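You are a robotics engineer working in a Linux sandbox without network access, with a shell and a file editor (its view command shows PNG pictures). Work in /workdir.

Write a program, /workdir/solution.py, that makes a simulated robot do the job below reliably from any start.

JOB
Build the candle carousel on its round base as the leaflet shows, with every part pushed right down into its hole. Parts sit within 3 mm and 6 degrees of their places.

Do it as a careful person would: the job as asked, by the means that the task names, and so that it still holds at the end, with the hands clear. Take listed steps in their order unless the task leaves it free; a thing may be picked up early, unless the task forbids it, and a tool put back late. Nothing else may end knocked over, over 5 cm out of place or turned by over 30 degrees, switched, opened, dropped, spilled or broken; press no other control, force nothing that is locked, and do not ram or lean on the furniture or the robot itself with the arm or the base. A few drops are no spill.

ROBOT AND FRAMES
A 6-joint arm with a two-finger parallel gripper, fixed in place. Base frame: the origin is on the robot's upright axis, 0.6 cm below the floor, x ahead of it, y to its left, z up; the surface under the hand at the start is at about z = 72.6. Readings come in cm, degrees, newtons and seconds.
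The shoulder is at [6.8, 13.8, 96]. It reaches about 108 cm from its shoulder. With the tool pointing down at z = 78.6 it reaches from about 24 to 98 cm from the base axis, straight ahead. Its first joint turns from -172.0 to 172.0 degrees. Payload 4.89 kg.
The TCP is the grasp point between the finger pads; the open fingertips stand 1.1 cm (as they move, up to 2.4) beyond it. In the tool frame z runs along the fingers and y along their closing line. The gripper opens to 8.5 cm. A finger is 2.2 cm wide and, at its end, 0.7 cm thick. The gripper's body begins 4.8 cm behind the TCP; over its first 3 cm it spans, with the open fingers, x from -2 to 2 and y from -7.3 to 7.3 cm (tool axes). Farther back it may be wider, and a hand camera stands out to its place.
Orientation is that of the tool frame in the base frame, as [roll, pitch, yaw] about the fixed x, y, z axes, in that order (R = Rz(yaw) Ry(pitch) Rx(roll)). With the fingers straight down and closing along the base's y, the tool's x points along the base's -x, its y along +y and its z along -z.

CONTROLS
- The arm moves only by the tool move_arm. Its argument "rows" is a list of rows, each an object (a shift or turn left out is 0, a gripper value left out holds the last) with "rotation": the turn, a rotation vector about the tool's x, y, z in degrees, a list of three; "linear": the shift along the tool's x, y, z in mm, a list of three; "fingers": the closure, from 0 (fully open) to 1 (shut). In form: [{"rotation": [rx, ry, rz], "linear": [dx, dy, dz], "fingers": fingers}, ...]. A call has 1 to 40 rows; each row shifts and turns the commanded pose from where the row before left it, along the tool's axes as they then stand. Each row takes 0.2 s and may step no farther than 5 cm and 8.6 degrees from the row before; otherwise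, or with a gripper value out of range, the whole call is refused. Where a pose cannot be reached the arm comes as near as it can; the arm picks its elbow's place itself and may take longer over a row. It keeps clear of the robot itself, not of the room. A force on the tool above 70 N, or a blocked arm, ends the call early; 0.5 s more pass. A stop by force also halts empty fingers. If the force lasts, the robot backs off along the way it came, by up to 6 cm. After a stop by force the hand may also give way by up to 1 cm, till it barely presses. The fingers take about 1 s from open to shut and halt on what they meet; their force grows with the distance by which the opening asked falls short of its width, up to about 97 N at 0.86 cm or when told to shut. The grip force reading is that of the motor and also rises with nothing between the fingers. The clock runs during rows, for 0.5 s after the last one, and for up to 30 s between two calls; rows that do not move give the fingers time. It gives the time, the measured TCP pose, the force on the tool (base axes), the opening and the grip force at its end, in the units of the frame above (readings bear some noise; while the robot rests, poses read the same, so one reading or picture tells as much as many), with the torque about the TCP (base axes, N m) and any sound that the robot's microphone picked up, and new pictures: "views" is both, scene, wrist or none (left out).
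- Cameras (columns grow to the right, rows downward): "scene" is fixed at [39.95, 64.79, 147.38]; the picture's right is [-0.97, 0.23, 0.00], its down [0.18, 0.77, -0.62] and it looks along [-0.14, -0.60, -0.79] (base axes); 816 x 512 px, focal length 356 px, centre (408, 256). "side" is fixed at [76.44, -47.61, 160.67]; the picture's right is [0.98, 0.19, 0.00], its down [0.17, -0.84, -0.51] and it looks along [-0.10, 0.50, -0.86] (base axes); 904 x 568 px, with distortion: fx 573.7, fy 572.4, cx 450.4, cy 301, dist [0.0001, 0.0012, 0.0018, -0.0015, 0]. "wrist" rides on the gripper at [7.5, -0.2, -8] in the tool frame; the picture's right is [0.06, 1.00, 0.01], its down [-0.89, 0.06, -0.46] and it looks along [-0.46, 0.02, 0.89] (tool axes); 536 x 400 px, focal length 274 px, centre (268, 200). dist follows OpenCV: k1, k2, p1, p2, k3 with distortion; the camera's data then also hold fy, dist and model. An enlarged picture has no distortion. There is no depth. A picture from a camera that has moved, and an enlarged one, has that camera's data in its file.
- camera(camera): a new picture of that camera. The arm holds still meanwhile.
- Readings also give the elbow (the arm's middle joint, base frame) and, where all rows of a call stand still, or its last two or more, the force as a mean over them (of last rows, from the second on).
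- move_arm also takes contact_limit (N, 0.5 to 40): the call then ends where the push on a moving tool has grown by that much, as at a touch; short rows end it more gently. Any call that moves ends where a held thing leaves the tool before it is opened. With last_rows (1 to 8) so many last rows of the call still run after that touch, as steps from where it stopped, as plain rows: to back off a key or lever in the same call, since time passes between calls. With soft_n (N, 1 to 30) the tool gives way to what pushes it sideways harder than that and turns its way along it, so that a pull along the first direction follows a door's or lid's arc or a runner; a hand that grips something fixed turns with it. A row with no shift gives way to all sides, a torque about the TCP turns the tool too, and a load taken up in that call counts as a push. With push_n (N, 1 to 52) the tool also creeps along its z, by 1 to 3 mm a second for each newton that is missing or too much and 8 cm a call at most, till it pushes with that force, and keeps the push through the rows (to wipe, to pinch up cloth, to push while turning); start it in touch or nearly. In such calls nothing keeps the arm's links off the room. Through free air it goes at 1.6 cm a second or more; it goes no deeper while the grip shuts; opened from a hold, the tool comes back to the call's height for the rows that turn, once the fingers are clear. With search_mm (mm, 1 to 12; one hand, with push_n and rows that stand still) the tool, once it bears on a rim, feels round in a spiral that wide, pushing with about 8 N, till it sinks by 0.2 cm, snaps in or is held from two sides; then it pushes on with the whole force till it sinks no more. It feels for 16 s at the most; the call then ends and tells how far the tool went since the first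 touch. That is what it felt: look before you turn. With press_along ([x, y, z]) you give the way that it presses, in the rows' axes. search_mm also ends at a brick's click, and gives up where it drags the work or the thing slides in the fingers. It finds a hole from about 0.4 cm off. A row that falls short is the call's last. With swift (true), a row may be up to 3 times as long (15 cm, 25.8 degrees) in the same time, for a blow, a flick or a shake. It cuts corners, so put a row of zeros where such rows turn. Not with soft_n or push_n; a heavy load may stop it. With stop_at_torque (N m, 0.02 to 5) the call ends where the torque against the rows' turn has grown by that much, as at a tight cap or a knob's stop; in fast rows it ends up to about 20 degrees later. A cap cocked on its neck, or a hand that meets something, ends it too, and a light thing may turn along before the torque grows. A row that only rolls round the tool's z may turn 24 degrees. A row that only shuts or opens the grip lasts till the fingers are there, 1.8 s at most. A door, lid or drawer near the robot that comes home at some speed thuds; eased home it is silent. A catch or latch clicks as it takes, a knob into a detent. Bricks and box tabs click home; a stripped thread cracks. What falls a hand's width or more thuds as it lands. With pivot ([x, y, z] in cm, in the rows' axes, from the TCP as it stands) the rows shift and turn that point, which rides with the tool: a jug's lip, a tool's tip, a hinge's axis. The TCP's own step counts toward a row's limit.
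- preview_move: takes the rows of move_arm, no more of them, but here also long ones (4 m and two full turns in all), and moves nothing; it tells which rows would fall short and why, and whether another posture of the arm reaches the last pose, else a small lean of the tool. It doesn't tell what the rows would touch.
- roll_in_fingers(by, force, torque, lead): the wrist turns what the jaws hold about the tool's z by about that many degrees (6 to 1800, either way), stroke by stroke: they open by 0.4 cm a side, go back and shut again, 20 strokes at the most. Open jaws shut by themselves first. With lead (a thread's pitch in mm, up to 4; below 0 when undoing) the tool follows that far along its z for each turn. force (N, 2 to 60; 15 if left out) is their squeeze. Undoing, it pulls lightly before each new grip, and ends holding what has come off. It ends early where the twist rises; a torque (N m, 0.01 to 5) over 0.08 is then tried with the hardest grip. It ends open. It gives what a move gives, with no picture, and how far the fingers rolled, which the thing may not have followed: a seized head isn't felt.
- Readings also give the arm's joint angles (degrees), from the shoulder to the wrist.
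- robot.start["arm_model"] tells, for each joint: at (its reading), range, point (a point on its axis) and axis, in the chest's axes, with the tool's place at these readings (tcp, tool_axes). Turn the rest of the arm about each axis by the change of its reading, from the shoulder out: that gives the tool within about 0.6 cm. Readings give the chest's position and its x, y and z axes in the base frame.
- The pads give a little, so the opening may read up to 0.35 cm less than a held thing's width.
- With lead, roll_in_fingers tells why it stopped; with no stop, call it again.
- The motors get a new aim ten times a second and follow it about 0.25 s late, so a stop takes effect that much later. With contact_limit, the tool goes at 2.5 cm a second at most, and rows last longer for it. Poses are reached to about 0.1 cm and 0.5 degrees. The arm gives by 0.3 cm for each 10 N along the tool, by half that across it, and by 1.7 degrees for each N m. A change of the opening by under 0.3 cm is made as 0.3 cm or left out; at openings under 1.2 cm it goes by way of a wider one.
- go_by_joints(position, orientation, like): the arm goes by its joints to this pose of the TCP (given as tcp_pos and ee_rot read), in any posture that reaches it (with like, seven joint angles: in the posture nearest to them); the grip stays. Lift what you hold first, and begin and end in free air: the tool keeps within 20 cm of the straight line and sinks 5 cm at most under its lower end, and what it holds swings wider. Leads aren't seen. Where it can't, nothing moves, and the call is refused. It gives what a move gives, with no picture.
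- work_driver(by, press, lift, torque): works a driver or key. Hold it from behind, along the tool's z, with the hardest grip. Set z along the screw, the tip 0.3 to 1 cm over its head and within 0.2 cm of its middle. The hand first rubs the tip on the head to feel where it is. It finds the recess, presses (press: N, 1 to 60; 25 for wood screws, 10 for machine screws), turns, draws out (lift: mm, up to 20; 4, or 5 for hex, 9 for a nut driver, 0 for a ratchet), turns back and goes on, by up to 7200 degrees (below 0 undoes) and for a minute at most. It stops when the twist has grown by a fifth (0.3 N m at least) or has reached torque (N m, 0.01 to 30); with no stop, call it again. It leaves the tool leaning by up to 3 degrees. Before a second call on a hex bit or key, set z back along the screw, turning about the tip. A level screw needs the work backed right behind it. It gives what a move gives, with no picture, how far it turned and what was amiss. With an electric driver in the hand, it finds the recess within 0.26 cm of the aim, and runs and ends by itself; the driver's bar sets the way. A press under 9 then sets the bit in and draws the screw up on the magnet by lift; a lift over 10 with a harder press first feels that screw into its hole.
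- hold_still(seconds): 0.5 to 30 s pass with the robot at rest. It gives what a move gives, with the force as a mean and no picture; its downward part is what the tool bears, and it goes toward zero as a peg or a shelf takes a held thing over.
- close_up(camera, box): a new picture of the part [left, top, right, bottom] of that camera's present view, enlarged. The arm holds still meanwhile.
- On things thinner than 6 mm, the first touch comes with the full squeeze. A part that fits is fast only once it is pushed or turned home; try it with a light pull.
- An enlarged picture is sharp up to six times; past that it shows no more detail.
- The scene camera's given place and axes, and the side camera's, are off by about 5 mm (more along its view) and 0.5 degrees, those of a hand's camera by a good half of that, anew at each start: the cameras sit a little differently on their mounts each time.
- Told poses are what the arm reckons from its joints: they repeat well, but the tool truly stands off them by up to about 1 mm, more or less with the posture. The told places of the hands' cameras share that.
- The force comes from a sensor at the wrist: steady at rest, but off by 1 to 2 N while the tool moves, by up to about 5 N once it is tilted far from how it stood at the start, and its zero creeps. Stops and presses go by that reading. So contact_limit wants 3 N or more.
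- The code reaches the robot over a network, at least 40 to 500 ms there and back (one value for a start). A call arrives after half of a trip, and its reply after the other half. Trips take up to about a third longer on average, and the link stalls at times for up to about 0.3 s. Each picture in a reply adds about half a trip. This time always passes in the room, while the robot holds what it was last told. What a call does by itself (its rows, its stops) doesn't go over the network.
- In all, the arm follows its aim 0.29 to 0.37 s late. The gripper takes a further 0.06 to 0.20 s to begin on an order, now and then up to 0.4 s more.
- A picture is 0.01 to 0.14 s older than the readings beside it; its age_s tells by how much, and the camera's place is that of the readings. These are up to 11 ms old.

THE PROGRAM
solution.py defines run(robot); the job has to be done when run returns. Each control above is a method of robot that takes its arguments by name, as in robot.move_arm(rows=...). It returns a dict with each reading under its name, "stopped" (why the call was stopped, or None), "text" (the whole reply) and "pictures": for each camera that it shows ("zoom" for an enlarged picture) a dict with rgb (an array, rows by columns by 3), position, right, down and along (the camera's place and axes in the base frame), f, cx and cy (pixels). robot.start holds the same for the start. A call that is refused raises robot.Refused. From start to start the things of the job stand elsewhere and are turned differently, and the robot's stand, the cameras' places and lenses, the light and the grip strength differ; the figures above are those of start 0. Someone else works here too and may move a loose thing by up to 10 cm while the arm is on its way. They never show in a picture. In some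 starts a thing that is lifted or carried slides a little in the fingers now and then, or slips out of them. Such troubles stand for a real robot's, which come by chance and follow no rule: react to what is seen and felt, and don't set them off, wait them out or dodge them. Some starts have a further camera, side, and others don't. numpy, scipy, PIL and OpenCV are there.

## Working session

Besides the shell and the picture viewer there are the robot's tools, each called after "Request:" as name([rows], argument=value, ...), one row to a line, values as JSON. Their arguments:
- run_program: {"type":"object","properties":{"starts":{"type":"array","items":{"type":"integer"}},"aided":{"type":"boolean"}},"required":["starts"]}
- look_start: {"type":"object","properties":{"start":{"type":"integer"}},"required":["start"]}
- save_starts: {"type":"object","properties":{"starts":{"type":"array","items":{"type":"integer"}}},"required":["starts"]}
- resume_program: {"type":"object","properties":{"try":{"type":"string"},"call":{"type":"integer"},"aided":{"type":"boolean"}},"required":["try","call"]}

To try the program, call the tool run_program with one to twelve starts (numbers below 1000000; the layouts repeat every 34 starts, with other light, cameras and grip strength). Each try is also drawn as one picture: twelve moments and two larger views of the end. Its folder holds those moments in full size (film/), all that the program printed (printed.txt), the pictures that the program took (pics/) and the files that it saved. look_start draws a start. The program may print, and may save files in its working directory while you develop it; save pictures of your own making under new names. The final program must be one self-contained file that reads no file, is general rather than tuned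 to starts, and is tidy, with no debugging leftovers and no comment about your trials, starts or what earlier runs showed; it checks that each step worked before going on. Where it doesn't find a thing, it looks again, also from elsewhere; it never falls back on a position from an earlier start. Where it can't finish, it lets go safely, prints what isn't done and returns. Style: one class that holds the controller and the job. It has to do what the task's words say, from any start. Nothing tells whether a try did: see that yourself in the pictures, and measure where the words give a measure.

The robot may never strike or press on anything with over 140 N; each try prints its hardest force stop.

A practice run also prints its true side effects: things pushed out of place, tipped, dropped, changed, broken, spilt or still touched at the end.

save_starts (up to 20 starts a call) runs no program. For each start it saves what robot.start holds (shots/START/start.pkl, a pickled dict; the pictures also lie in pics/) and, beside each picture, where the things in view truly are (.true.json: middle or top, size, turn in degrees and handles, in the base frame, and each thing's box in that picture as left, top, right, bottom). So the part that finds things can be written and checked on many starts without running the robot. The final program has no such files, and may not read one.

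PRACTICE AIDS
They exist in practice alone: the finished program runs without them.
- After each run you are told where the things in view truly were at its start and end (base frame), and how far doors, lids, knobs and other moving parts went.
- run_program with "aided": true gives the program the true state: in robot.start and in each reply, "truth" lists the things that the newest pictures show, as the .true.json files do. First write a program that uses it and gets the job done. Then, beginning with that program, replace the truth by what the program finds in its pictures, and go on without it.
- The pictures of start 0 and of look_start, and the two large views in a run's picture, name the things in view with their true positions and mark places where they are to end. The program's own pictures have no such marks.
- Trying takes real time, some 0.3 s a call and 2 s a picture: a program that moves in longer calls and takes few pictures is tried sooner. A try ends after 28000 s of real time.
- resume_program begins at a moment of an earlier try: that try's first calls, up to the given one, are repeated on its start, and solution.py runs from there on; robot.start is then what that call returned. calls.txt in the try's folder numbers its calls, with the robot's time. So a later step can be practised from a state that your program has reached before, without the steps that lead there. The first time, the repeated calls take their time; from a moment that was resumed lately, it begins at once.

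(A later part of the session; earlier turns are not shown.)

```bash
cd /workdir && cat src/m_controller.py src/b_things.py src/g_grips.py
```

```text
# ---------------------------------------------------------------- the controller and the job

STILL = {"linear": [0, 0, 0]}
SURFACE, FLUSH, DROOP, PATIENCE = 73.0, 0.2, 4.0, 14
ON_TABLE = (3, 3, 3, 0, 0, 6)


class CarouselBuilder:
    """Builds the carousel. A step that doesn't work out raises RuntimeError; the builder then looks round afresh."""

    def __init__(self, robot):
        self.robot = robot
        self.fixed, self.parts, self.tray, self.held, self.palette = [], [], None, None, None
        self.mount, self.scale, self.weight = np.eye(4), 1.0, np.zeros(3)
        self.failures, self.unsure, self.chance = 0, False, np.random.default_rng(0)
        self.note(robot.start)
        self.camera = view_of(robot.camera(camera="wrist")["pictures"]["wrist"])
        self.lens = inv(self.tool) @ self.camera.eye

    # ------------------------------------------------------------ moving

    def note(self, reply):
        """Takes the readings from a reply, and tells why the call was stopped, if it was."""
        self.tool = pose(Rotation.from_euler("xyz", reply["ee_rot"], degrees=True).as_matrix(), reply["tcp_pos"])
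        self.gap, self.force = reply["finger_gap"], np.array(reply.get("mean force", reply["ft_force"]), float)
        if self.held:
            self.held.pose = self.tool @ self.held.grip
        return reply.get("stopped")

    def send(self, rows, **options):
        for first in range(0, len(rows), 40):
            stopped = self.note(self.robot.move_arm(rows=rows[first:first + 40], **options))
            if self.held and (self.gap < 0.1 or "left the tool" in str(stopped)):
                self.check_hold()
            if stopped:
                return stopped
        return None

    def check_hold(self):
        """Gives the fingers time to shut, in case they have lost the part."""
        self.note(self.robot.hold_still(seconds=1.0))
        if self.gap < 0.1:
            part, self.held = self.held, None
            self.forget(part)
            raise RuntimeError(f"the {part.kind} slipped out of the fingers")

    def forget(self, part):
        self.parts = [other for other in self.parts if other is not part]

    def slide(self, tool, step=1.5, **options):
        """Goes straight to a tool pose."""
        return self.send(rows_along(self.tool, straight_line(self.tool, tool, step)), **options)

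    def fingers(self, gap):
        self.send([{"fingers": closure(gap)}])

    def others(self, *left_out):
        return [thing for thing in self.fixed + self.parts if all(thing is not one for one in (*left_out, self.held))]

    def load(self):
        return put(self.held.grip, self.held.shape.skin) if self.held else None

    def reachable(self, poses):
        """Whether the robot itself finds the way through these tool poses within its reach."""
        poses = poses[np.unique(np.linspace(0, len(poses) - 1, 38).round().astype(int))]
        return "short" not in self.robot.preview_move(rows=rows_along(self.tool, poses))["text"]

    def travel(self, tool):
        """Goes to a tool pose by a clear way, and tells whether there was one."""
        step = 3.0 if self.held else 4.5
        for _, stops in zip(range(3), routes(self.others(), self.tool, tool, self.gap, self.load())):
            legs = [joint_line(a, b, step, 7.5) for a, b in zip(stops, stops[1:])]
            if not self.reachable(np.concatenate(legs)):
                continue
            starts = [self.tool] + [leg[-1] for leg in legs]
            stopped = self.send([row for start, leg in zip(starts, legs) for row in rows_along(start, leg) + [STILL] * 2])
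            if stopped or np.linalg.norm(self.tool[:3, 3] - tool[:3, 3]) > 1.0:
                raise RuntimeError(f"the arm didn't arrive ({stopped})")
            return True
        return False

    # ------------------------------------------------------------ looking

    def picture(self, points=None):
        """A picture of the hand camera, enlarged so that it just holds the points."""
        if points is None:
            shot = self.robot.camera(camera="wrist")["pictures"]["wrist"]
        else:
            self.camera.eye, size = self.tool @ self.lens @ self.mount, self.camera.size
            pixels = np.clip(project(self.camera, points)[0], 0, size)
            extent = size * np.clip(1.1 * (np.ptp(pixels, axis=0) / size).max() + 0.04, 0.2, 1)
            corner = np.clip((pixels.min(0) + pixels.max(0) - extent) / 2, 0, size - extent)
            shot = self.robot.close_up(camera="wrist", box=np.r_[corner, corner + extent].tolist())["pictures"]["zoom"]
        view = view_of(shot, self.mount, self.tool, self.gap)
        if self.palette is not None:
            view.colours = colours_in(view, self.palette)
        return view

    def look(self, target, radius, side, distance, heading=None, subjects=()):
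        """A picture of what lies round the target, from as near to that side and distance as the arm gets."""
        sides = put(swing(Z, side), unit(np.vstack([Z, ring(0.2, 6, 0, 1), ring(0.45, 8, 0, 1), ring(0.8, 8, 20, 1)])))
        sides = sides[sides[:, 2] > 0.15]
        marks = np.vstack([put(thing.pose, thing.shape.skin[:30]) for thing in subjects] + [target + 3 * Z]) + 0.2 * Z
        hidden = np.array([1 - in_sight(self.others(*subjects), marks, target + way * distance).mean() for way in sides])
        which, far, roll = np.array(list(product(range(len(sides)), (0.85, 1, 1.25, 1.6), range(0, 360, 24)))).T
        ways, ray = sides[which.astype(int)], unit(self.lens[:3, :3] @ [0, -0.25, 1])
        tools = shift(target + ways * distance * far[:, None]) @ swing(ray, -ways) @ turn(ray, roll) @ shift(-self.lens[:3, 3])
        joints = joints_for(tools)
        cost = (angle(ways, side) / 12 + 4 * np.abs(np.log(far)) + 6 * hidden[which.astype(int)]
                + np.abs(joints - joints_for(self.tool)).max(1) / 100 + angle(tools[:, :3, 2], -Z) / 60)
        if heading is not None:
            cost += angle(tools[:, :3, 0], heading) / 20
        order = np.flatnonzero(joint_room(joints) > 3)
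        order = order[np.argsort(cost[order])][:500]
        for tool in tools[order][clearance(self.others(), tools[order], self.gap, self.load(), 2.5) > 2.4][:30:3]:
            if self.travel(tool):
                return self.picture(target + ring(radius, 4) @ (self.tool @ self.lens)[:3, :3].T)
        return self.picture()

    def on_tray(self, point):
        return put(self.tray.pose, np.asarray(point, float) * self.scale)

    def side(self, azimuth, lean):
        """The direction that leans by so many degrees from the upright, toward that azimuth of the tray."""
        return (self.tray.pose @ turn(Z, azimuth) @ turn(Y, lean))[:3, 2]

    def set_tray(self, at):
        self.tray = thing_at("tray", at, self.scale)
        self.fixed[:2] = self.tray, thing_at("room", at, self.scale)

    def find_tray(self):
        """Finds the tray from the fixed cameras and from high above it, and gives the pictures of it."""
        views = [view_of(shot) for name, shot in self.robot.start["pictures"].items() if name != "wrist"]
        self.slide(shift(max(SURFACE + 40 - self.tool[2, 3], 0) * Z) @ self.tool, 4.0)
        self.fingers(3.0)
        home = self.tool
        for aside in (0, -15, 15, -30):
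            self.slide(about(SHOULDER, turn(Z, aside)) @ home, 4.0)
            views.append(self.picture())
            score, at = match_tray(views, SURFACE)
            if score < 0.2:
                continue
            self.set_tray(at)
            self.fixed[2:] = [thing_at("unseen", at)] + [thing_at("leaflet", at @ shift([19, y, 0]), 1.1) for y in (-12, 12)]
            close = [self.look(self.on_tray([-3, y, 0]), 26, self.side(180, 12), 46) for y in (-8, 8)]
            fit(self.tray, close, [], 3.5, ON_TABLE)
            if fit(self.tray, close, [], 1.5, ON_TABLE, calibrate=True).support > 0.4:
                self.set_tray(self.tray.pose)
                return close
        raise RuntimeError("the tray isn't to be found")

    def look_round(self):
        """Pictures that show every spot on and round the tray from several sides."""
        stations = [(-12, -24, 200), (-10, -26, 300), (12, -24, 220), (14, -22, 110), (-12, -16, 60), (-14, 0, 330),
                    (-12, 2, 170), (14, -2, 240), (14, 4, 100), (14, 28, 290), (14, 28, 170), (10, 28, 60),
                    (-12, 28, 330), (-12, 26, 110), (-10, 30, 230)]
        return ([self.look(self.on_tray([8, -27, 7]), 15, self.side(azimuth, 40), 36) for azimuth in (235, 275, 315)]
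                + [self.look(self.on_tray([x, y, 0]), 18, self.side(azimuth + 35 * self.failures, 27), 40)
                   for x, y, azimuth in stations])

    def calibrate(self, views):
        """Fits the hand camera's mount, and the tray's place and size, to the views and to some of the bare base."""
        views = views + [self.look(self.on_tray(BASE_TOP * Z), 10.5, self.side(azimuth, 25), 34, self.side(heading, 90))
                         for azimuth, heading in [(90, 70), (180, 180), (270, 270), (0, 340)]]
        for reach in (1.5, 1.5, 0.8, 0.8, 0.4, 0.2):
            result = fit(self.tray, views, [], reach, ON_TABLE, calibrate=True)
            self.mount, self.scale = self.mount @ result.mount, self.scale * result.growth
            self.set_tray(self.tray.pose)
            for view in views:
                view.eye = view.eye @ result.mount
        if result.support < 0.45:
            raise RuntimeError("the tray doesn't look as it should")
        return views


# ---------------------------------------------------------------- the things of the job, at their nominal size

COLOURS = ("dark", "blue", "wood", "brown", "red", "green", "white", "brass", "steel", "pale")
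ORDER = {"turntable": 1, "tree": 3, "pillar": 4, "cross": 1, "candle": 4, "hub": 1, "vane": 6}
TABLE, BASE_TOP, BOSS_TOP, CUP_TOP, DISC_TOP, SHAFT_TOP, HUB_TOP = -0.87, 1.6, 2.25, 3.33, 2.08, 20.0, 2.65
PILLAR_HOLES, CUPS, TREE_HOLES = ring(6.8, 4, 45, BASE_TOP), ring(9, 4, 0, CUP_TOP), ring(3.2, 3, 0, DISC_TOP)
SLOTS = turn(Z, np.arange(6) * 60) @ shift([1.55, 0, HUB_TOP])
# For each part: what holds it and where, how deep it goes in, the depth that shows it has entered, and the push (N).
SEATS = {kind: Record(holder=holder, at=at, depth=depth, entered=entered, push=push) for
         kind, holder, at, depth, entered, push in [
             ("turntable", "tray", shift([(BOSS_TOP - 1.32) * Z]) @ turn(Z, 60), 1.32, 0.6, 12),
             ("tree", "turntable", shift(TREE_HOLES - 0.7 * Z), 0.7, 0.42, 8),
             ("pillar", "tray", shift(PILLAR_HOLES - 1.3 * Z), 1.3, 0.6, 16),
             ("cross", "tray", shift([14.57 * Z]) @ turn(Z, 45), 6.36, 0.22, 24),
             ("candle", "tray", shift(CUPS - 1.56 * Z), 1.56, 0.6, 16),
             ("hub", "turntable", shift([18.23 * Z]) @ turn(Z, 30), 1.77, 0.7, 14),
             ("vane", "hub", SLOTS, 1.3, 0.7, 7)]}
BLADE, LEAFLET_LEAN = shift(0.6 * Z) @ turn(X, 30), turn(Y, 28)
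TABLE_TOP = np.array(list(product(np.linspace(-23, 42, 20), np.linspace(-37, 46, 24), [TABLE])))


@lru_cache(None)
def model(kind):
    if kind == "tray":
        cup = [(1.1, BASE_TOP), (1.7, 1.83), (1.04, 1.86), (1.04, 3.0), (1.12, CUP_TOP)]
        return shape([box("blue", -21, 17, -36.45, 36.45, TABLE, 0),
                      box("red", -21, 17, 34.75, 35.9, 0, 1.58), box("red", -21, 17, -35.9, -34.75, 0, 1.58),
                      box("wood", -18.1, -15.35, -6.25, 9.25, 0, 1.0), box("wood", -17.2, -8.2, 14.7, 17.7, 0, 1.4),
                      box("wood", 4.3, 13.3, 14.7, 17.7, 0, 1.4), box("wood", -18.4, 14.5, 21.57, 23.95, 0, 2.2),
                      box("wood", 3.4, 13.27, -33.45, -24.4, 0, 1.6), box("wood", 8.3, 12.7, -19.55, -15.2, 0, 1.6),
                      turned("brown", [(10.8, 0), (10.96, 0.15), (10.96, 1.45), (10.9, BASE_TOP)]),
                      turned("brass", [(1.58, BASE_TOP), (1.5, BOSS_TOP)])]
                     + [turned("brass", cup, shift(place)) for place in ring(9, 4)],
                     [rim(ring(0.66, 32) + hole) for hole in PILLAR_HOLES]
                     + [rim(ring(0.835, 32) + hole) for hole in CUPS] + [rim(ring(0.455, 24, 0, BOSS_TOP))])
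    if kind == "unseen":
        return shape([box("dark", -25, 26, -40, 42, 0, 20.5)])
    if kind == "room":
        return shape([box("dark", -28, 60, -44, 90, -6, TABLE), box("dark", -30, 40, 49, 90, TABLE, 55),
                      box("dark", -30, 50, -90, -46, -6, 18)])
    if kind == "leaflet":
        return shape([box("white", 0, 0.2, -21.1, 21.1, 0, 31.2, LEAFLET_LEAN)])
    if kind == "turntable":
        return shape([turned("red", [(0.5, 8.3), (0.8, 8.68), (0.8, 11.08), (0.5, 11.5)]),
                      turned("white", [(4.99, 1.32), (4.99, DISC_TOP)]),
                      turned("steel", [(0.1, 0), (0.295, 0.4), (0.295, 19.6), (0.1, SHAFT_TOP)])],
                     [rim(ring(0.395, 24) + hole) for hole in TREE_HOLES])
    if kind == "tree":
        return shape([turned("green", [(1.3, 1.3), (1.3, 2.2), (0.82, 2.7), (1.0, 2.7), (1.0, 3.6), (0.55, 4.1),
                                       (0.7, 4.1), (0.7, 4.73), (0.05, 6.12)]),
                      turned("wood", [(0.2, 0), (0.35, 0.2), (0.35, 0.7)]), turned("brown", [(0.74, 0.7), (0.74, 1.3)])])
    if kind == "pillar":
        return shape([turned("wood", [(0.42, 0), (0.6, 0.3), (0.6, 1.3), (1.12, 1.3), (1.12, 2.1), (0.75, 2.8),
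                                      (0.9, 3.4), (0.75, 4), (0.9, 4.7), (0.9, 11.25), (0.74, 12), (0.91, 12.6),
                                      (0.72, 13.2), (0.9, 13.6), (0.9, 14.3), (0.4, 14.3), (0.4, 15.5), (0.13, 16)])])
    if kind == "cross":
        bar = rounded([(-8, -1.09, 0.82), (8, -1.09, 0.82), (8, 1.09, 0.82), (-8, 1.09, 0.82)])
        return shape([slab("red", bar, 0.03, 0.97, turn(Z, yaw)) for yaw in (0, 90)],
                     [rim(ring(0.467, 24) + hole) for hole in ring(6.8, 4, 0, 0.97)] + [rim(ring(0.357, 24, 0, 0.97))])
    if kind == "candle":
        return shape([turned("red", [(0.58, 0), (0.7, 0.15), (0.7, 7.22), (0.25, 8)]),
                      turned("white", [(0.06, 8), (0.06, 8.75)])])
    if kind == "hub":
        mouth = [(-0.418, -0.318, 0), (0.418, -0.318, 0), (0.418, 0.318, 0), (-0.418, 0.318, 0)]
        return shape([turned("brown", [(2.2, 0), (2.36, 0.15), (2.36, HUB_TOP)]),
                      turned("brass", [(0.41, HUB_TOP), (0.59, 3.1), (0.545, 3.42), (0.09, 4.2)])],
                     [rim(put(slot, mouth)) for slot in SLOTS])
    blade = rounded([(3.4, -1.1, 0), (9.8, -2.6, 1.2), (9.8, 2.6, 1.2), (3.4, 1.1, 0)])
    peg = [(-0.3, 0), (-0.3, -1.1), (-0.18, -1.3), (0.18, -1.3), (0.3, -1.1), (0.3, 0)]
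    return shape([slab("wood", blade, -0.13, 0.13, BLADE), box("wood", -0.395, 4.2, -0.395, 0.395, 0.015, 1.185),
                  slab("wood", peg, -0.395, 0.395, pose(np.stack([Y, Z, X], 1)))])


def thing_at(kind, at, scale=1.0):
    return Record(kind=kind, shape=resized(model(kind), scale), pose=at, seat=None, proud=0.0, pushes=0)


# ---------------------------------------------------------------- choosing grips

PLAY, BACK_OFF = 1.0, 6.0


def symmetries(kind):
    count = {"turntable": 3, "cross": 4, "hub": 6, "vane": 1}.get(kind, 24)
    return turn(Z, np.arange(count) * 360 / count)


def hold(place, width, cost=0.0, closing=Y):
    return Record(place=np.array(place, float), width=width, cost=cost, closing=closing)


def holds_of(kind):
    """Where a part can be held, the hand's best lean there, and how far the fingertips may go past that place."""
    if kind == "vane":
        corners = [hold((1.95, 0, 0.6), np.abs(way) @ [0, 0.79, 1.17], 1.5, way)
                   for way in turn(X, np.array([-90, -65, -45, -25, 25, 45, 65]))[:, :3, 1]]
        blade = [hold((8.55, 0, 0.6), 4.64, 3, BLADE[:3, 1]), hold((4, 0, 0.6), 3.0, 4, BLADE[:3, 1]),
                 *(hold(put(BLADE, [7.5, y, 0]), 0.26, 3, BLADE[:3, 2]) for y in (-1.2, 1.2))]
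        stem = [hold((x, 0, 0.6), 0.79, cost) for x, cost in [(1.3, 0), (0.8, 0.2), (1.85, 0.6), (-0.2, 1)]]
        return stem + corners + blade + [hold((0, 0, -0.7), 0.79, 3, X)], 0, (0.6, 0.35, 0.1)
    return {"turntable": ([hold(9.9 * Z, 1.6), *(hold(z * Z, 0.59, 1.5) for z in (17.5, 14, 6.5)),
                           hold((4, 0, 1.7), 0.76, 1, Z)], 30, (1.5, 0.7)),
            "tree": ([hold(1.75 * Z, 2.6)], -20, (0.7, 0.45, 0.25)),
            "pillar": ([hold(10 * Z, 1.8), hold(12.9 * Z, 1.8, 0.3), hold(7.5 * Z, 1.8, 0.5)], 20, (1.7, 1.1, 0.6, 0.2)),
            "cross": ([hold((x, 0, 0.5), 2.18, x - 2.8) for x in (2.8, 3.6, 5)], 0, (0.3, 0.15)),
            "candle": ([hold(5.8 * Z, 1.4), hold(4.5 * Z, 1.4, 0.3)], 10, (1.3, 0.8, 0.4, 0.1)),
            "hub": ([hold(1.4 * Z, 4.72)], 0, (0.9, 0.5, 0.1))}[kind]


@lru_cache(None)
def grips(kind, scale):
    """The ways to hold a part, best first, with the tool's pose in the part's frame.

    A skewed grip only serves to move the part elsewhere, unless the part turns square as the fingers close.
    """
    (holds, best_lean, depths), part, found = holds_of(kind), [thing_at(kind, np.eye(4), scale)], []
    rolls = (0, 180) if kind in ("cross", "vane") else (0,)
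    azimuths = range(0, 360 // len(symmetries(kind)), 15) if kind in ("turntable", "hub") else (0,)
    for spot, lean, depth, roll in product(holds, range(-180, 180, 10), depths, rolls):
        width, skew = spot.width * scale, angle(spot.closing, Y)
        hand = turn(Y, 180 + lean) @ turn(Z, roll) @ shift((depth - fingertip(width)) * Z)
        tool, square = shift(spot.place * scale) @ [swing(Y, spot.closing), np.eye(4)] @ hand
        balls = hand_balls(round(width + 0.7, 1))
        centres = put(tool @ shift(-np.arange(0, BACK_OFF)[:, None] * Z), balls[:, :3])
        if not (skew and lean % 20) and np.min(distance_to(part, centres, 5.0) - balls[:, 3]) > 0.22:
            cost = spot.cost + 2 * (1 - depth / depths[0]) + (abs(wrap(lean - best_lean)) / 30 + roll / 90) / (1 + skew / 15)
            found += [Record(tool=turn(Z, azimuth) @ tool, square=square, skew=skew, width=width, cost=cost)
                      for azimuth in azimuths]
    return sorted(found, key=lambda grip: grip.cost)


def access(things, tools, width, rise):
    """What it costs to take or leave a part at each tool pose; infinite where the hand can't.

    The open hand comes and goes along its fingers, and the hand with the part along the upright.
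    """
    room = np.full(len(tools), 0.8)
    steps = [(0, 0), (0.01, 0), (2, 0), (4, 0), (BACK_OFF, 0), (0, rise / 2), (0, rise)]
    for back, up in steps:
        moved = shift(up * Z) @ tools @ shift(-back * Z)
        room[joint_room(joints_for(moved)) < 2] = 0
        left = room > 0.04
        if not left.any():
            break
        room[left] = np.minimum(room[left], clearance(things, moved[left], width + PLAY * (back > 0), limit=0.8))
    cost = (0.3 / np.maximum(room, 0.01) - 0.375 + (angle(tools[:, :3, 2], -Z) / 50) ** 2
            + np.maximum(20 - joint_room(joints_for(tools)), 0) / 15)
    return np.where(room > 0.04, cost, np.inf)


def handlings(kind, scale, things, starts, goals, whims, bound=np.inf):
    """For each pose that a part may start from, the cheapest way to take it to one of the goals."""
    asides = np.array([0, -0.3, 0.3] if kind == "vane" else [0.0])
    best = [Record(cost=bound, grip=None)] * len(starts)
    for grip in grips(kind, scale):
        limits = np.array([way.cost for way in best])
        limits = np.minimum(limits, limits.min() + 3)
        if grip.cost >= limits.max() or grip.skew and goals.seats is not None:
            continue
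        tools = starts[:, None] @ symmetries(kind) @ grip.tool @ shift(asides[:, None] * Y)
        costs = access(things, tools.reshape(-1, 4, 4), grip.width, 3.0).reshape(len(starts), -1)
        costs += grip.cost + 4 * abs(asides) + whims(costs.shape[1]) + whims(1)
        if np.any(costs.min(1) + goals.costs.min() < limits):
            costs += np.min(goals.costs + access(things, goals.poses @ grip.tool, grip.width, goals.rise))
            for i in np.flatnonzero(costs.min(1) < limits):
                best[i] = Record(cost=costs[i].min(), grip=grip, tool=tools[i, costs[i].argmin()])
    return best


def resting_places(kind, things, tray):
    """Poses in which a part can be let go on the free places of the tray, and what each costs."""
    form = resized(model(kind), tray.shape.scale)
    cells = np.stack(np.meshgrid(np.arange(-20, 17.0), np.arange(-34, 35.0), [0.7]), -1)[:, :, 0] * form.scale
    free = distance_to(things, put(tray.pose, cells), 1.0) > 0.55
    room, spots = ndimage.distance_transform_edt(np.pad(free, 1))[1:-1, 1:-1], []
    for _ in range(3):
        spots.append((cells.reshape(-1, 3)[room.argmax()] * [1, 1, 0], max(form.radius + 2 - room.max(), 0)))
        room[np.linalg.norm(cells - spots[-1][0], axis=2) < 7] = 0
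    if kind == "vane":
        lies = [turn(Y, pitch) @ turn(X, roll) for pitch, roll in product((12, 45), (-90, -60, -30, 0, 25))]
        lies = [(lie, angle((lie @ BLADE)[:3, 2], Z) / 10) for lie in lies] + [(turn(Y, 5) @ turn(X, 150), 16)]
    elif kind in ("cross", "hub"):
        lies = [(turn(Y, pitch), pitch / 30) for pitch in (0, 90, 180)[:3 if kind == "hub" else 1]]
    else:
        lies = [(turn(Y, {"turntable": 104, "tree": 102}.get(kind, 90)) @ turn(Z, roll), 0) for roll in (0, 180)]
    poses, costs = [], []
    for (spot, crowding), (lie, cost), yaw in product(spots, lies, range(0, 360, 30)):
        points = put(lie, form.skin)
        middle = np.r_[(points.min(0) + points.max(0))[:2] / 2, points[:, 2].min() - 0.1]
        poses.append(tray.pose @ shift(spot) @ turn(Z, yaw) @ shift(-middle) @ lie)
        costs.append(crowding + cost)
    clear = distance_to(things, put(shift(0.5 * Z) @ poses, form.skin), 1.0).min(1) > 0.45
    return Record(poses=np.array(poses), costs=np.where(clear, costs, np.inf), rise=2.0, seats=None)
```

```bash
cd /workdir && cat src/d_vision.py src/e_finding.py
```

```text
# ---------------------------------------------------------------- pictures

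def view_of(picture, mount=np.eye(4), tool=None, gap=None):
    """A picture with its camera; the mount corrects the told place of the hand camera."""
    u, _, v = np.linalg.svd(np.stack([picture[axis] for axis in ("right", "down", "along")], 1))
    image = cv2.GaussianBlur(np.asarray(picture["rgb"], np.float32), (0, 0), 0.8)
    grain = np.median(np.linalg.norm(image[::4, 2:] - image[::4, :-2], axis=2))
    return Record(image=image, grain=grain, eye=pose(u @ v, picture["position"]) @ mount, f=picture["f"],
                  centre=np.array([picture["cx"], picture["cy"]]) - 0.5, size=np.array(image.shape[1::-1]),
                  tool=tool, gap=gap, colours=None)


def project(view, points):
    """Pixels and depths."""
    own = (points - view.eye[:3, 3]) @ view.eye[:3, :3]
    return own[..., :2] / np.maximum(own[..., 2:], 0.01) * view.f + view.centre, own[..., 2]


def framed(view, pixels, border=3):
    return np.all((pixels >= border) & (pixels < view.size - 1 - border), -1)


def pick(image, pixels):
    """The image's values at those pixels."""
    flat = np.clip(pixels.reshape(-1, 2), -9, 9999).astype(np.float32)
    grid = np.resize(flat, (-(-len(flat) // 1024), 1024, 2))
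    values = cv2.remap(image, grid, None, cv2.INTER_LINEAR, borderMode=cv2.BORDER_REPLICATE)
    return values.reshape(-1, *image.shape[2:])[:len(flat)].reshape(pixels.shape[:-1] + image.shape[2:])


def past_fingers(view, points):
    """Which of the points the hand leaves in view."""
    if view.tool is None:
        return np.ones(len(points), bool)
    balls = finger_balls(round(view.gap, 1))
    centres, ways = put(view.tool, balls[:, :3]) - view.eye[:3, 3], points - view.eye[:3, 3]
    along = unit(ways) @ centres.T
    missed = (centres ** 2).sum(1) - along ** 2 > balls[:, 3] ** 2
    return np.all(missed | (along > np.linalg.norm(ways, axis=1)[:, None]) | (along < 0), 1)


def visible_edges(view, thing, others, most=260):
    """The indices of a thing's edge samples that show in the view, and which of them lie on an outline."""
    form = thing.shape
    ways = unit(put(inv(thing.pose), view.eye[:3, 3]) - form.points)
    first, second = (np.einsum("ij,ij->i", ways, normals) for normals in (form.first, form.second))
    outline = (first * second < 0) & ((form.sort == RIDGE) | (form.sort == ROUND))
    crease = (np.minimum(first, second) > 0.12) & (form.sort <= RIDGE)
    across = np.sqrt(np.maximum(1 - np.einsum("ij,ij->i", ways, form.along) ** 2, 0))
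    chosen = np.flatnonzero((outline | crease | (form.sort == RIM) & (first > 0.12)) & (across > 0.2))
    chosen = chosen[framed(view, project(view, put(thing.pose, form.points[chosen]))[0])]
    if len(chosen):
        run = np.cumsum((form.length * across)[chosen])
        chosen = chosen[np.unique(np.searchsorted(run, np.arange(0, run[-1], max(run[-1] / most, 0.08))))]
        chosen = chosen[past_fingers(view, put(thing.pose, form.points[chosen]))]
        outward = unit(form.first[chosen] + form.second[chosen] * (form.sort[chosen, None] != RIM))
        chosen = chosen[in_sight([thing, *others], put(thing.pose, form.points[chosen] + 0.05 * outward),
                                 view.eye[:3, 3])]
    return chosen, outline[chosen]


def edge_matches(view, thing, chosen, outline, reach):
    """For each edge sample, the picture's edges across it: where they lie and how likely they are its own."""
    form = thing.shape
    pixels, depth = project(view, put(thing.pose, form.points[chosen]))
    along, outward = (project(view, put(thing.pose, form.points[chosen] + 0.01 * step[chosen]))[0] - pixels
                      for step in (form.along, form.first + form.second))
    along = unit(along)
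    normal = along[:, ::-1] * [1, -1]
    normal *= np.where(np.sum(normal * outward, 1) < 0, -1, 1)[:, None]
    zoom = view.f / np.median(depth)
    half = int(np.clip(reach * zoom, 3, 45)) + 2
    steps = np.arange(-half, half + 1.0)
    lines = pixels[:, None] + normal[:, None] * steps[:, None]
    strips = pick(view.image, lines + along[:, None] * np.array([-1.5, 0, 1.5])[:, None, None, None])
    profile = strips.mean(0)
    slope = np.linalg.norm(profile[:, 2:] - profile[:, :-2], axis=2)
    askew = np.linalg.norm(strips[2] - strips[0], axis=2)[:, 2:-2] / 1.5
    before, here, after = slope[:, :-2], slope[:, 1:-1], slope[:, 2:]
    faint = (2.5 * view.grain) ** 2 + (0.02 * profile[:, 2:-2].mean(2) + 0.3) ** 2
    weight = ((here >= before) & (here > after)) * here ** 2 / (here ** 2 + 2 * askew ** 2 + faint)
    offset = steps[2:-2] + np.clip(0.5 * (before - after) / np.minimum(before - 2 * here + after, -1e-9), -1, 1)
    if view.colours is not None:
        for colour in set(form.colour[chosen][outline]) & set(view.colours):
            rows = outline & (form.colour[chosen] == colour)
            own = pick(view.colours[colour], lines[rows]) / 255
            weight[rows] *= 0.35 + 0.45 * own[:, :-4] + 0.2 * own[:, :-4] * (1 - own[:, 4:])
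    return Record(view=view, points=form.points[chosen], normal=normal, zoom=zoom, weight=weight, outline=outline,
                  found=offset + np.sum(pixels * normal, 1)[:, None])


def fit(thing, views, others, reach=0.5, slack=(3, 3, 3, 40, 40, 40), axes=np.eye(3), centre=None, calibrate=False):
    """Moves a thing till its edges lie on those in the views, and gives its support there.

    The slack says how far it may be off, along and about the given axes (cm, degrees). With calibrate, its size and
    the camera's mount are fitted too, and the result tells their changes.
    """
    start, centre = thing.pose, put(thing.pose, thing.shape.middle) if centre is None else centre
    spread = np.r_[slack[:3], np.radians(slack[3:]), np.array([0.03, 0.4, 0.4, 0.4, 0.01, 0.01, 0.01]) * calibrate]
    state = np.zeros(13)
    moved = lambda: shift(axes @ state[:3]) @ about(centre, pose(spin(axes @ state[3:6]))) @ start
    mount = lambda: pose(spin(state[10:]), state[7:10])
    trial, sighted = Record(shape=thing.shape, pose=start), None
    for reach in [*np.geomspace(reach, 0.1, max(int(np.log2(reach / 0.1) + 1.5), 1)), 0.1]:
        trial = Record(shape=resized(thing.shape, 1 + state[6]) if calibrate else thing.shape, pose=moved())
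        looks = [Record(**{**vars(view), "eye": view.eye @ mount()}) for view in views]
        if sighted is None or apart(trial.shape, trial.pose, sighted) > 0.25:
            samples, sighted = [visible_edges(look, trial, others) for look in looks], trial.pose
        matches = [(view, edge_matches(look, trial, *sample, reach))
                   for view, look, sample in zip(views, looks, samples) if len(sample[0]) > 5]
        for blur in reach * np.array([0.5, 0.45, 0.4, 0.35, 0.3, 0.25]):
            normal, pull, supports = np.eye(13), -state / np.maximum(spread, 1e-9), []
            at, seat = moved(), mount()
            for view, m in matches:
                eye = view.eye @ seat
                points = put(at, m.points * (1 + state[6]) * thing.shape.scale / trial.shape.scale)
                own = (points - eye[:3, 3]) @ eye[:3, :3]
                flat = own[:, :2] / own[:, 2:]
                misses = m.found - np.sum((flat * view.f + view.centre) * m.normal, 1)[:, None]
                width = max(blur * m.zoom, 0.8)
                votes = m.weight * np.exp(-0.5 * (misses / width) ** 2)
                total = votes.sum(1) + 1e-9
                trust = total / (total + 0.25) * np.where(m.outline, 1, 0.6) / (6 * width ** 2)
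                seen = np.c_[m.normal, -np.sum(m.normal * flat, 1)] * view.f / own[:, 2:]
                world = seen @ eye[:3, :3].T
                slopes = np.c_[world @ axes, np.cross(points - centre - axes @ state[:3], world) @ axes,
                               np.sum(world * (points - at[:3, 3]), 1), -seen, np.cross(seen, own)] * spread
                normal += slopes.T @ (slopes * trust[:, None])
                pull += slopes.T @ (trust * (votes * misses).sum(1) / total)
                near = m.weight * np.exp(-0.5 * (misses / max(0.05 * m.zoom, 1.0)) ** 2)
                supports.append(np.c_[near.max(1), np.where(m.outline, 1, 0.4)])
            state += np.linalg.solve(normal, pull) * spread
    thing.pose = moved()
    supports = np.vstack(supports + [[0, 8]])
    return Record(support=np.average(supports[:, 0], weights=supports[:, 1]), samples=len(supports) - 1,
                  growth=1 + state[6], mount=mount())


# ---------------------------------------------------------------- finding things

def finger_mask(view):
    """Where the hand hides the view."""
    mask = np.zeros(view.size[::-1], np.uint8)
    if view.tool is not None:
        balls = finger_balls(round(view.gap, 1))
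        pixels, depth = project(view, put(view.tool, balls[:, :3]))
        for pixel, radius in zip(pixels.astype(int), (1.5 * balls[:, 3] + 0.1) * view.f / depth):
            cv2.circle(mask, pixel.tolist(), int(radius), 1, -1)
        mask[max(int(project(view, put(view.tool, -3.5 * Z))[0][1]), 0):] = 1
    return mask


def match_tray(views, height):
    """The tray's rough pose from the pattern of its cool and warm colours, and how well that fits."""
    grid = np.stack(np.meshgrid(np.arange(-20, 151), np.arange(-100, 101), [height], indexing="ij"), -1)[:, :, 0]
    total, count = np.zeros((2, *grid.shape[:2]), np.float32)
    for view in views:
        pixels, depth = project(view, grid)
        smooth = np.log(cv2.GaussianBlur(view.image, (0, 0), 1.5) + 8)
        seen = (framed(view, pixels) & (depth > 5) & (pick(finger_mask(view), pixels) == 0)).astype(np.float32)
        cool = pick(smooth[..., 2] - smooth[..., 0], pixels) * seen
        cool -= cv2.GaussianBlur(cool, (0, 0), 7) / (cv2.GaussianBlur(seen, (0, 0), 7) + 1e-6)
        total += np.clip(cool, -0.2, 0.2) * seen
        count += seen
    plan = total / np.maximum(count, 1)
    cells = np.stack(np.meshgrid(np.arange(-46, 47), np.arange(-46, 47), [0.0], indexing="ij"), -1)[:, :, 0]
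    fixtures, best = [thing_at("tray", np.eye(4))], (-1, None)
    for yaw in range(0, 360, 3):
        own = put(turn(Z, -yaw), cells)
        outside = distance_to(fixtures, own - 0.4 * Z, 5.0)
        blue = (outside < 0) & (distance_to(fixtures, own + 0.5 * Z, 1.0) > 0)
        pattern = blue - cv2.GaussianBlur(blue.astype(np.float32), (0, 0), 7)
        pattern = (np.clip(pattern, -0.3, 0.3) * (outside < 4)).astype(np.float32)
        scores = cv2.matchTemplate(plan, pattern, cv2.TM_CCORR) / np.abs(pattern).sum() / 0.2
        i, j = np.unravel_index(scores.argmax(), scores.shape)
        if scores[i, j] > best[0]:
            best = scores[i, j], shift(grid[i + 46, j + 46]) @ turn(Z, yaw)
    return best


def palette_of(views, tray):
    """How the bare table, the racks and the base look in this light (logarithms of red, green and blue)."""
    line = np.linspace(-1, 1, 25)[:, None]
    spots = {"table": np.vstack([line * 30 * Y + [19, 0, TABLE], line * 15 * X + [0, 40, TABLE]]),
             "wood": line * 15 * X + [-2, 22.75, 2.2], "brown": ring(5, 24, 0, BASE_TOP)}
    palette = {}
    for name, points in spots.items():
        pixels = [project(view, put(tray.pose, points * tray.shape.scale))[0] for view in views]
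        palette[name] = np.median(np.log(np.vstack([pick(view.image, own)[framed(view, own)]
                                                    for view, own in zip(views, pixels)]) + 4), 0)
    return Record(**palette)


def colours_in(view, palette):
    """For each colour of the parts, how surely each pixel shows it (0 to 255)."""
    def over(value, level, soft):
        return np.clip(0.5 + (value - level) / (2 * soft), 0, 1)

    r, g, b = np.moveaxis(np.log(view.image + 4) - palette.table, 2, 0)
    wood, brown, light = palette.wood - palette.table, palette.brown - palette.table, (r + g + b) / 3
    red = over(r - g, 0.52, 0.12)
    warm = over(r - b + light / 4, (wood[0] - wood[2] + wood.mean() / 4) / 2, 0.08) * (1 - red)
    plain = over(r - b, -0.27, 0.06) * (1 - over(r - b, 0.17, 0.08))
    maps = {"red": red, "green": over(g - r, 0.2, 0.08) * over(g - b, -0.05, 0.08),
            "wood": np.maximum(warm * over(light, brown.mean() - 0.1, 0.25), 0.85 * plain * over(light, 0.5, 0.12)),
            "brown": over(r - g, (brown[0] - brown[1]) * 0.45, 0.05) * (1 - red) * (1 - over(light, wood.mean() - 0.15, 0.2)),
            "white": plain * over(light, 0.35, 0.15), "pale": warm * over(light, brown.mean() + 0.3, 0.12)}
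    return {COLOURS.index(name): (255 * value).astype(np.uint8) for name, value in maps.items()}


def covered(view, things):
    """Where the things' solids show in the view: a mask for each colour."""
    masks = {}
    for thing in things:
        for s in thing.shape.solids:
            if s.colour not in ("dark", "blue"):
                pixels, depth = project(view, put(thing.pose, s.skin * thing.shape.scale))
                if (depth > 3).sum() > 2:
                    hull = cv2.convexHull(pixels[depth > 3].round().astype(np.int32))
                    mask = masks.setdefault("print" if thing.kind == "leaflet" else s.colour, np.zeros(view.size[::-1], np.uint8))
                    cv2.fillConvexPoly(mask, hull, 1)
                    cv2.polylines(mask, [hull], True, 1, int(0.3 * view.f / max(np.median(depth), 10)) + 3)
    return masks


def evidence_for(colours, views, known, tray):
    """A function that tells, from -1 to 1, whether points show a colour that the known things don't account for."""
    alike = {"wood": ("wood", "brass", "red", "white"), "brown": ("wood", "brown", "brass", "red"),
             "white": ("white", "wood"), "red": ("red", "brass"), "green": ("green",)}
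    maps = []
    for view in views:
        masks, free = covered(view, known), 1 - finger_mask(view)
        pixels, depth = project(view, put(tray.pose, TABLE_TOP))
        table = cv2.fillConvexPoly(0 * free, cv2.convexHull(pixels[depth > 2].astype(np.int32)), 1) if any(depth > 2) else 0 * free
        own = {}
        for name in colours:
            value = view.colours[COLOURS.index(name)]
            if name == "wood":
                value = np.where(masks.get("brown", 0), view.colours[COLOURS.index("pale")], value)
            value = value / np.float32(127.5) - 1
            for other, mask in masks.items():
                value = np.where(mask, 0 if other in ("print", *alike[name]) else np.maximum(value, value / 2), value)
            own[name] = (value if name in ("red", "green") else np.where(table, value, np.minimum(value, 0))) * free
        maps.append(own)

    def evidence(name, points):
        flat = points.reshape(-1, 3).astype(np.float32)
        total, count = np.zeros((2, len(flat)), np.float32)
        for view, own in zip(views, maps):
            x, y, z = view.eye[:3, :3].T.astype(np.float32) @ (flat - view.eye[:3, 3].astype(np.float32)).T
            z = np.maximum(z, 0.01) / float(view.f)
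            u, v = x / z + float(view.centre[0] + 0.5), y / z + float(view.centre[1] + 0.5)
            inside = np.flatnonzero((u >= 0) & (u < view.size[0]) & (v >= 0) & (v < view.size[1]))
            value = own[name][v[inside].astype(int), u[inside].astype(int)]
            total[inside] += value
            count[inside] += np.maximum(np.abs(value), 0.25)
        return (total / (count + min(len(views) / 8, 1.0))).reshape(points.shape[:-1])
    return evidence


@lru_cache(None)
def probes(kind):
    """Points of a part with their colours and weights: a few deep inside, and pairs on both sides of its surface."""
    solids = model(kind).solids[:2 if kind in ("turntable", "cross", "vane") else 1]
    sizes = np.array([np.linalg.norm(s.high - s.low) for s in solids])
    core, shell = [], []
    for s, share in zip(solids, sizes / sizes.sum()):
        points = s.skin[:round(50 * share)]
        edges = s.edges[np.linalg.norm(s.edges[:, :3] - points[:, None], axis=2).argmin(1)]
        inward = s.skin.mean(0) - points
        outward = unit(unit(edges[:, 6:9] + edges[:, 9:12]) - 0.5 * unit(inward))
        core.append((s.colour, (points + 0.3 * inward)[:round(10 * share)], share))
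        shell += [(s.colour, points - 0.2 * outward, share), (s.colour, points + 0.6 * outward, -0.4 * share)]
    return core, shell


@lru_cache(None)
def turns_of(kind, upright):
    """The ways in which a part may be turned."""
    if kind == "vane":
        pitches, rolls = ([4], [0]) if upright else (range(-36, 37, 12), range(0, 360, 20))
        yaw, pitch, roll = np.array(list(product(range(0, 360, 10), pitches, rolls))).T
        return turn(Z, yaw) @ turn(Y, pitch) @ turn(X, roll)
    heights = np.linspace(1, -1, 400)[:1 if upright else 100 if kind == "cross" else 400]
    leans = turn(Z, np.arange(len(heights)) * 137.5) @ turn(Y, np.degrees(np.arccos(heights)))
    return (leans[:, None] @ turn(Z, np.arange(0, 90 if kind == "cross" else 1, 9))).reshape(-1, 4, 4)


def colour_score(evidence, points, poses, scale):
    return sum(weight * evidence(name, put(poses, own * scale)).mean(-1) for name, own, weight in points)


def climb(score, poses, centre, reach, degrees, axes=np.eye(3), free=np.ones(6)):
    """Improves each pose by random steps that grow shorter."""
    chance = np.random.default_rng(0)
    for share in np.geomspace(1, 0.15, 9):
        steps = chance.normal(size=(len(poses), 24, 6)) * share * free * np.repeat([reach, np.radians(degrees)], 3)
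        steps[:, 0] = 0
        trials = (shift(steps[..., :3] @ axes.T) @ about(put(poses, centre)[:, None], pose(spin(steps[..., 3:] @ axes.T)))
                  @ poses[:, None])
        scores = score(trials)
        poses = trials[np.arange(len(poses)), scores.argmax(1)]
    order = np.argsort(-scores.max(1))
    return poses[order], scores.max(1)[order]


def distinct(kind, poses, count, least):
    """The first so many poses that differ from those before them."""
    form = model(kind)
    marks = put(poses, {"vane": form.skin[:6], "cross": [0 * Z, 8 * Z]}.get(kind, [0 * Z, 2 * form.middle[2] * Z]))
    left, chosen = np.arange(len(poses)), []
    while len(left) and len(chosen) < count:
        chosen.append(left[0])
        left = left[np.linalg.norm(marks[left] - marks[left[0]], axis=2).max(1) > least]
    return chosen


def match_holes(thing, views, others):
    """Turns the turntable or the hub about its axis till its holes lie on the dark spots in the views."""
    holes = {"turntable": TREE_HOLES, "hub": SLOTS[:, :3, 3]}.get(thing.kind)
    if holes is None:
        return
    poses = thing.pose @ turn(Z, np.arange(-180, 180, 6) / len(holes))
    spots = put(poses, (holes[:, None] + ring(0.25, 4, 45)).reshape(-1, 3) * thing.shape.scale).reshape(-1, 3)
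    dark = np.zeros(len(spots))
    for view in views:
        pixels = project(view, spots)[0]
        seen = framed(view, pixels) & past_fingers(view, spots)
        seen &= in_sight([thing, *others], spots + 0.1 * thing.pose[:3, 2], view.eye[:3, 3])
        if seen.mean() > 0.15:
            light = np.log(pick(view.image, pixels[seen]).mean(1) + 4)
            dark[seen] += np.clip(np.percentile(light, 70) - light, 0, 0.7)
    thing.pose = poses[ndimage.gaussian_filter1d(dark.reshape(len(poses), -1).sum(1), 1.5, mode="wrap").argmax()]


def showing(views, thing):
    return [view for view in views if framed(view, project(view, put(thing.pose, thing.shape.skin[:20]))[0]).mean() > 0.3]


def find_parts(kind, count, upright, views, known, spots):
    """Up to so many parts of a kind about those spots, besides the known things, of which the tray is the first."""
    (core, shell), turns, tray, found = probes(kind), turns_of(kind, upright), known[0], []
    scale, free = tray.shape.scale, np.array([1, 1, 1, not upright, not upright, 1])
    anchor, evidence, misses = model(kind).solids[0].skin.mean(0) * scale, None, 0

    def score(poses):
        foot = put(inv(tray.pose) @ poses, model(kind).skin[:16] * scale)[..., 2].min(-1)
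        return colour_score(evidence, shell, poses, scale) - np.interp(foot, [-4, TABLE, 0.2, 2, 9], [1, 0.06, 0, 0.1, 0.3])

    while len(found) < count and misses < (2 if upright else 6):
        if evidence is None:
            evidence = evidence_for({name for name, *_ in core}, views, known + found, tray)
            values = evidence(core[0][0], spots)
            spots, values = spots[values > 0.1], values[values > 0.1]
        if len(spots) < 3:
            break
        seeds = np.argsort(-values)[:6000]
        if len(seeds) * len(turns) > 200000:
            crowd = (np.linalg.norm(spots[seeds[:1500], None] - spots[seeds[:1500]], axis=2) < 1.6) @ values[seeds[:1500]] ** 3
            away = np.linalg.norm(spots - spots[seeds[crowd.argmax()]], axis=1) * (not upright)
            seeds = np.argsort(away / model(kind).radius - values)[:200000 // len(turns)]
        poses = (shift(spots[seeds])[:, None] @ (turns @ shift(-anchor))).reshape(-1, 4, 4)
        poses = poses[np.argsort(-colour_score(evidence, core, poses, scale))[:3000]]
        poses = poses[np.argsort(-score(poses))]
        poses, scores = climb(score, poses[distinct(kind, poses, 20, 1.0 + upright)], anchor, 0.35, 7, free=free)
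        trials = []
        for index in distinct(kind, poses, 6, 0.7):
            if scores[index] > max(scores[0] - 0.2, 0.05):
                trials += [thing_at(kind, poses[index] @ flip, scale) for flip in twins(kind, scale)[:2 - upright]]
        for trial in trials:
            trial.support = fit(trial, showing(views, trial)[-10:], known + found, 0.7).support
            trial.merit = trial.support + 0.4 * score(trial.pose) - 0.02 * (trial.pose[2, 2] < -0.9)
        part = max(trials, key=lambda trial: trial.merit, default=None)
        DBG and print(kind, upright, scores[0].round(2), put(inv(tray.pose) @ poses[0], anchor).round(1), np.round([t.support for t in trials], 2), part and np.round([score(part.pose), angle(part.pose[:3, 2], Z)], 2))
        if part and part.support > 0.35 and part.merit > 0.44 and (not upright or angle(part.pose[:3, 2], Z) < 6):
            found, evidence = found + [part], None
        else:
            others = np.linalg.norm(spots - put(poses[0], anchor), axis=1) > 3.5
            spots, values, misses = spots[others], values[others], misses + 1
    return found


def twins(kind, scale):
    """Turns after which a part looks nearly as before."""
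    flips = {"vane": about(0.6 * scale * Z, turn(X, 180)), "pillar": about(8 * scale * Z, turn(X, 180)),
             "candle": about(3.85 * scale * Z, turn(X, 180)), "hub": about(1.32 * scale * Z, turn(X, 180))}
    return [np.eye(4), flips[kind]] if kind in flips else [np.eye(4)]


def find_leaflet(views, tray):
    """The leaflet, from where its lower and side edges stand out against the dark table."""
    x, y, yaw = np.array(list(product(np.arange(16, 32, 0.8), range(-16, 17), np.arange(-14, 15, 2.0)))).T
    poses = tray.pose @ shift(np.c_[x, y, 0 * x + TABLE]) @ turn(Z, yaw)
    border = [(0, y, 0) for y in np.linspace(-19, 19, 9)] + [(0, y, z) for y in (-21, 21) for z in (2, 5, 8)]
    inward = np.array([Z] * 9 + [Y] * 3 + [-Y] * 3) * 0.9
    evidence = evidence_for({"white"}, views, [tray], tray)
    inner, outer = (evidence("white", put(poses @ LEAFLET_LEAN, border + step)) for step in (inward, -inward))
    leaflet = thing_at("leaflet", poses[(inner - outer).mean(1).argmax()])
    blank = [Record(**{**vars(view), "image": cv2.morphologyEx(view.image, cv2.MORPH_CLOSE, np.ones((11, 11))),
                       "grain": 4.0}) for view in views]
    fit(leaflet, blank, [], 1.5, (2, 2, 0, 0, 0, 4))
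    return leaflet
```

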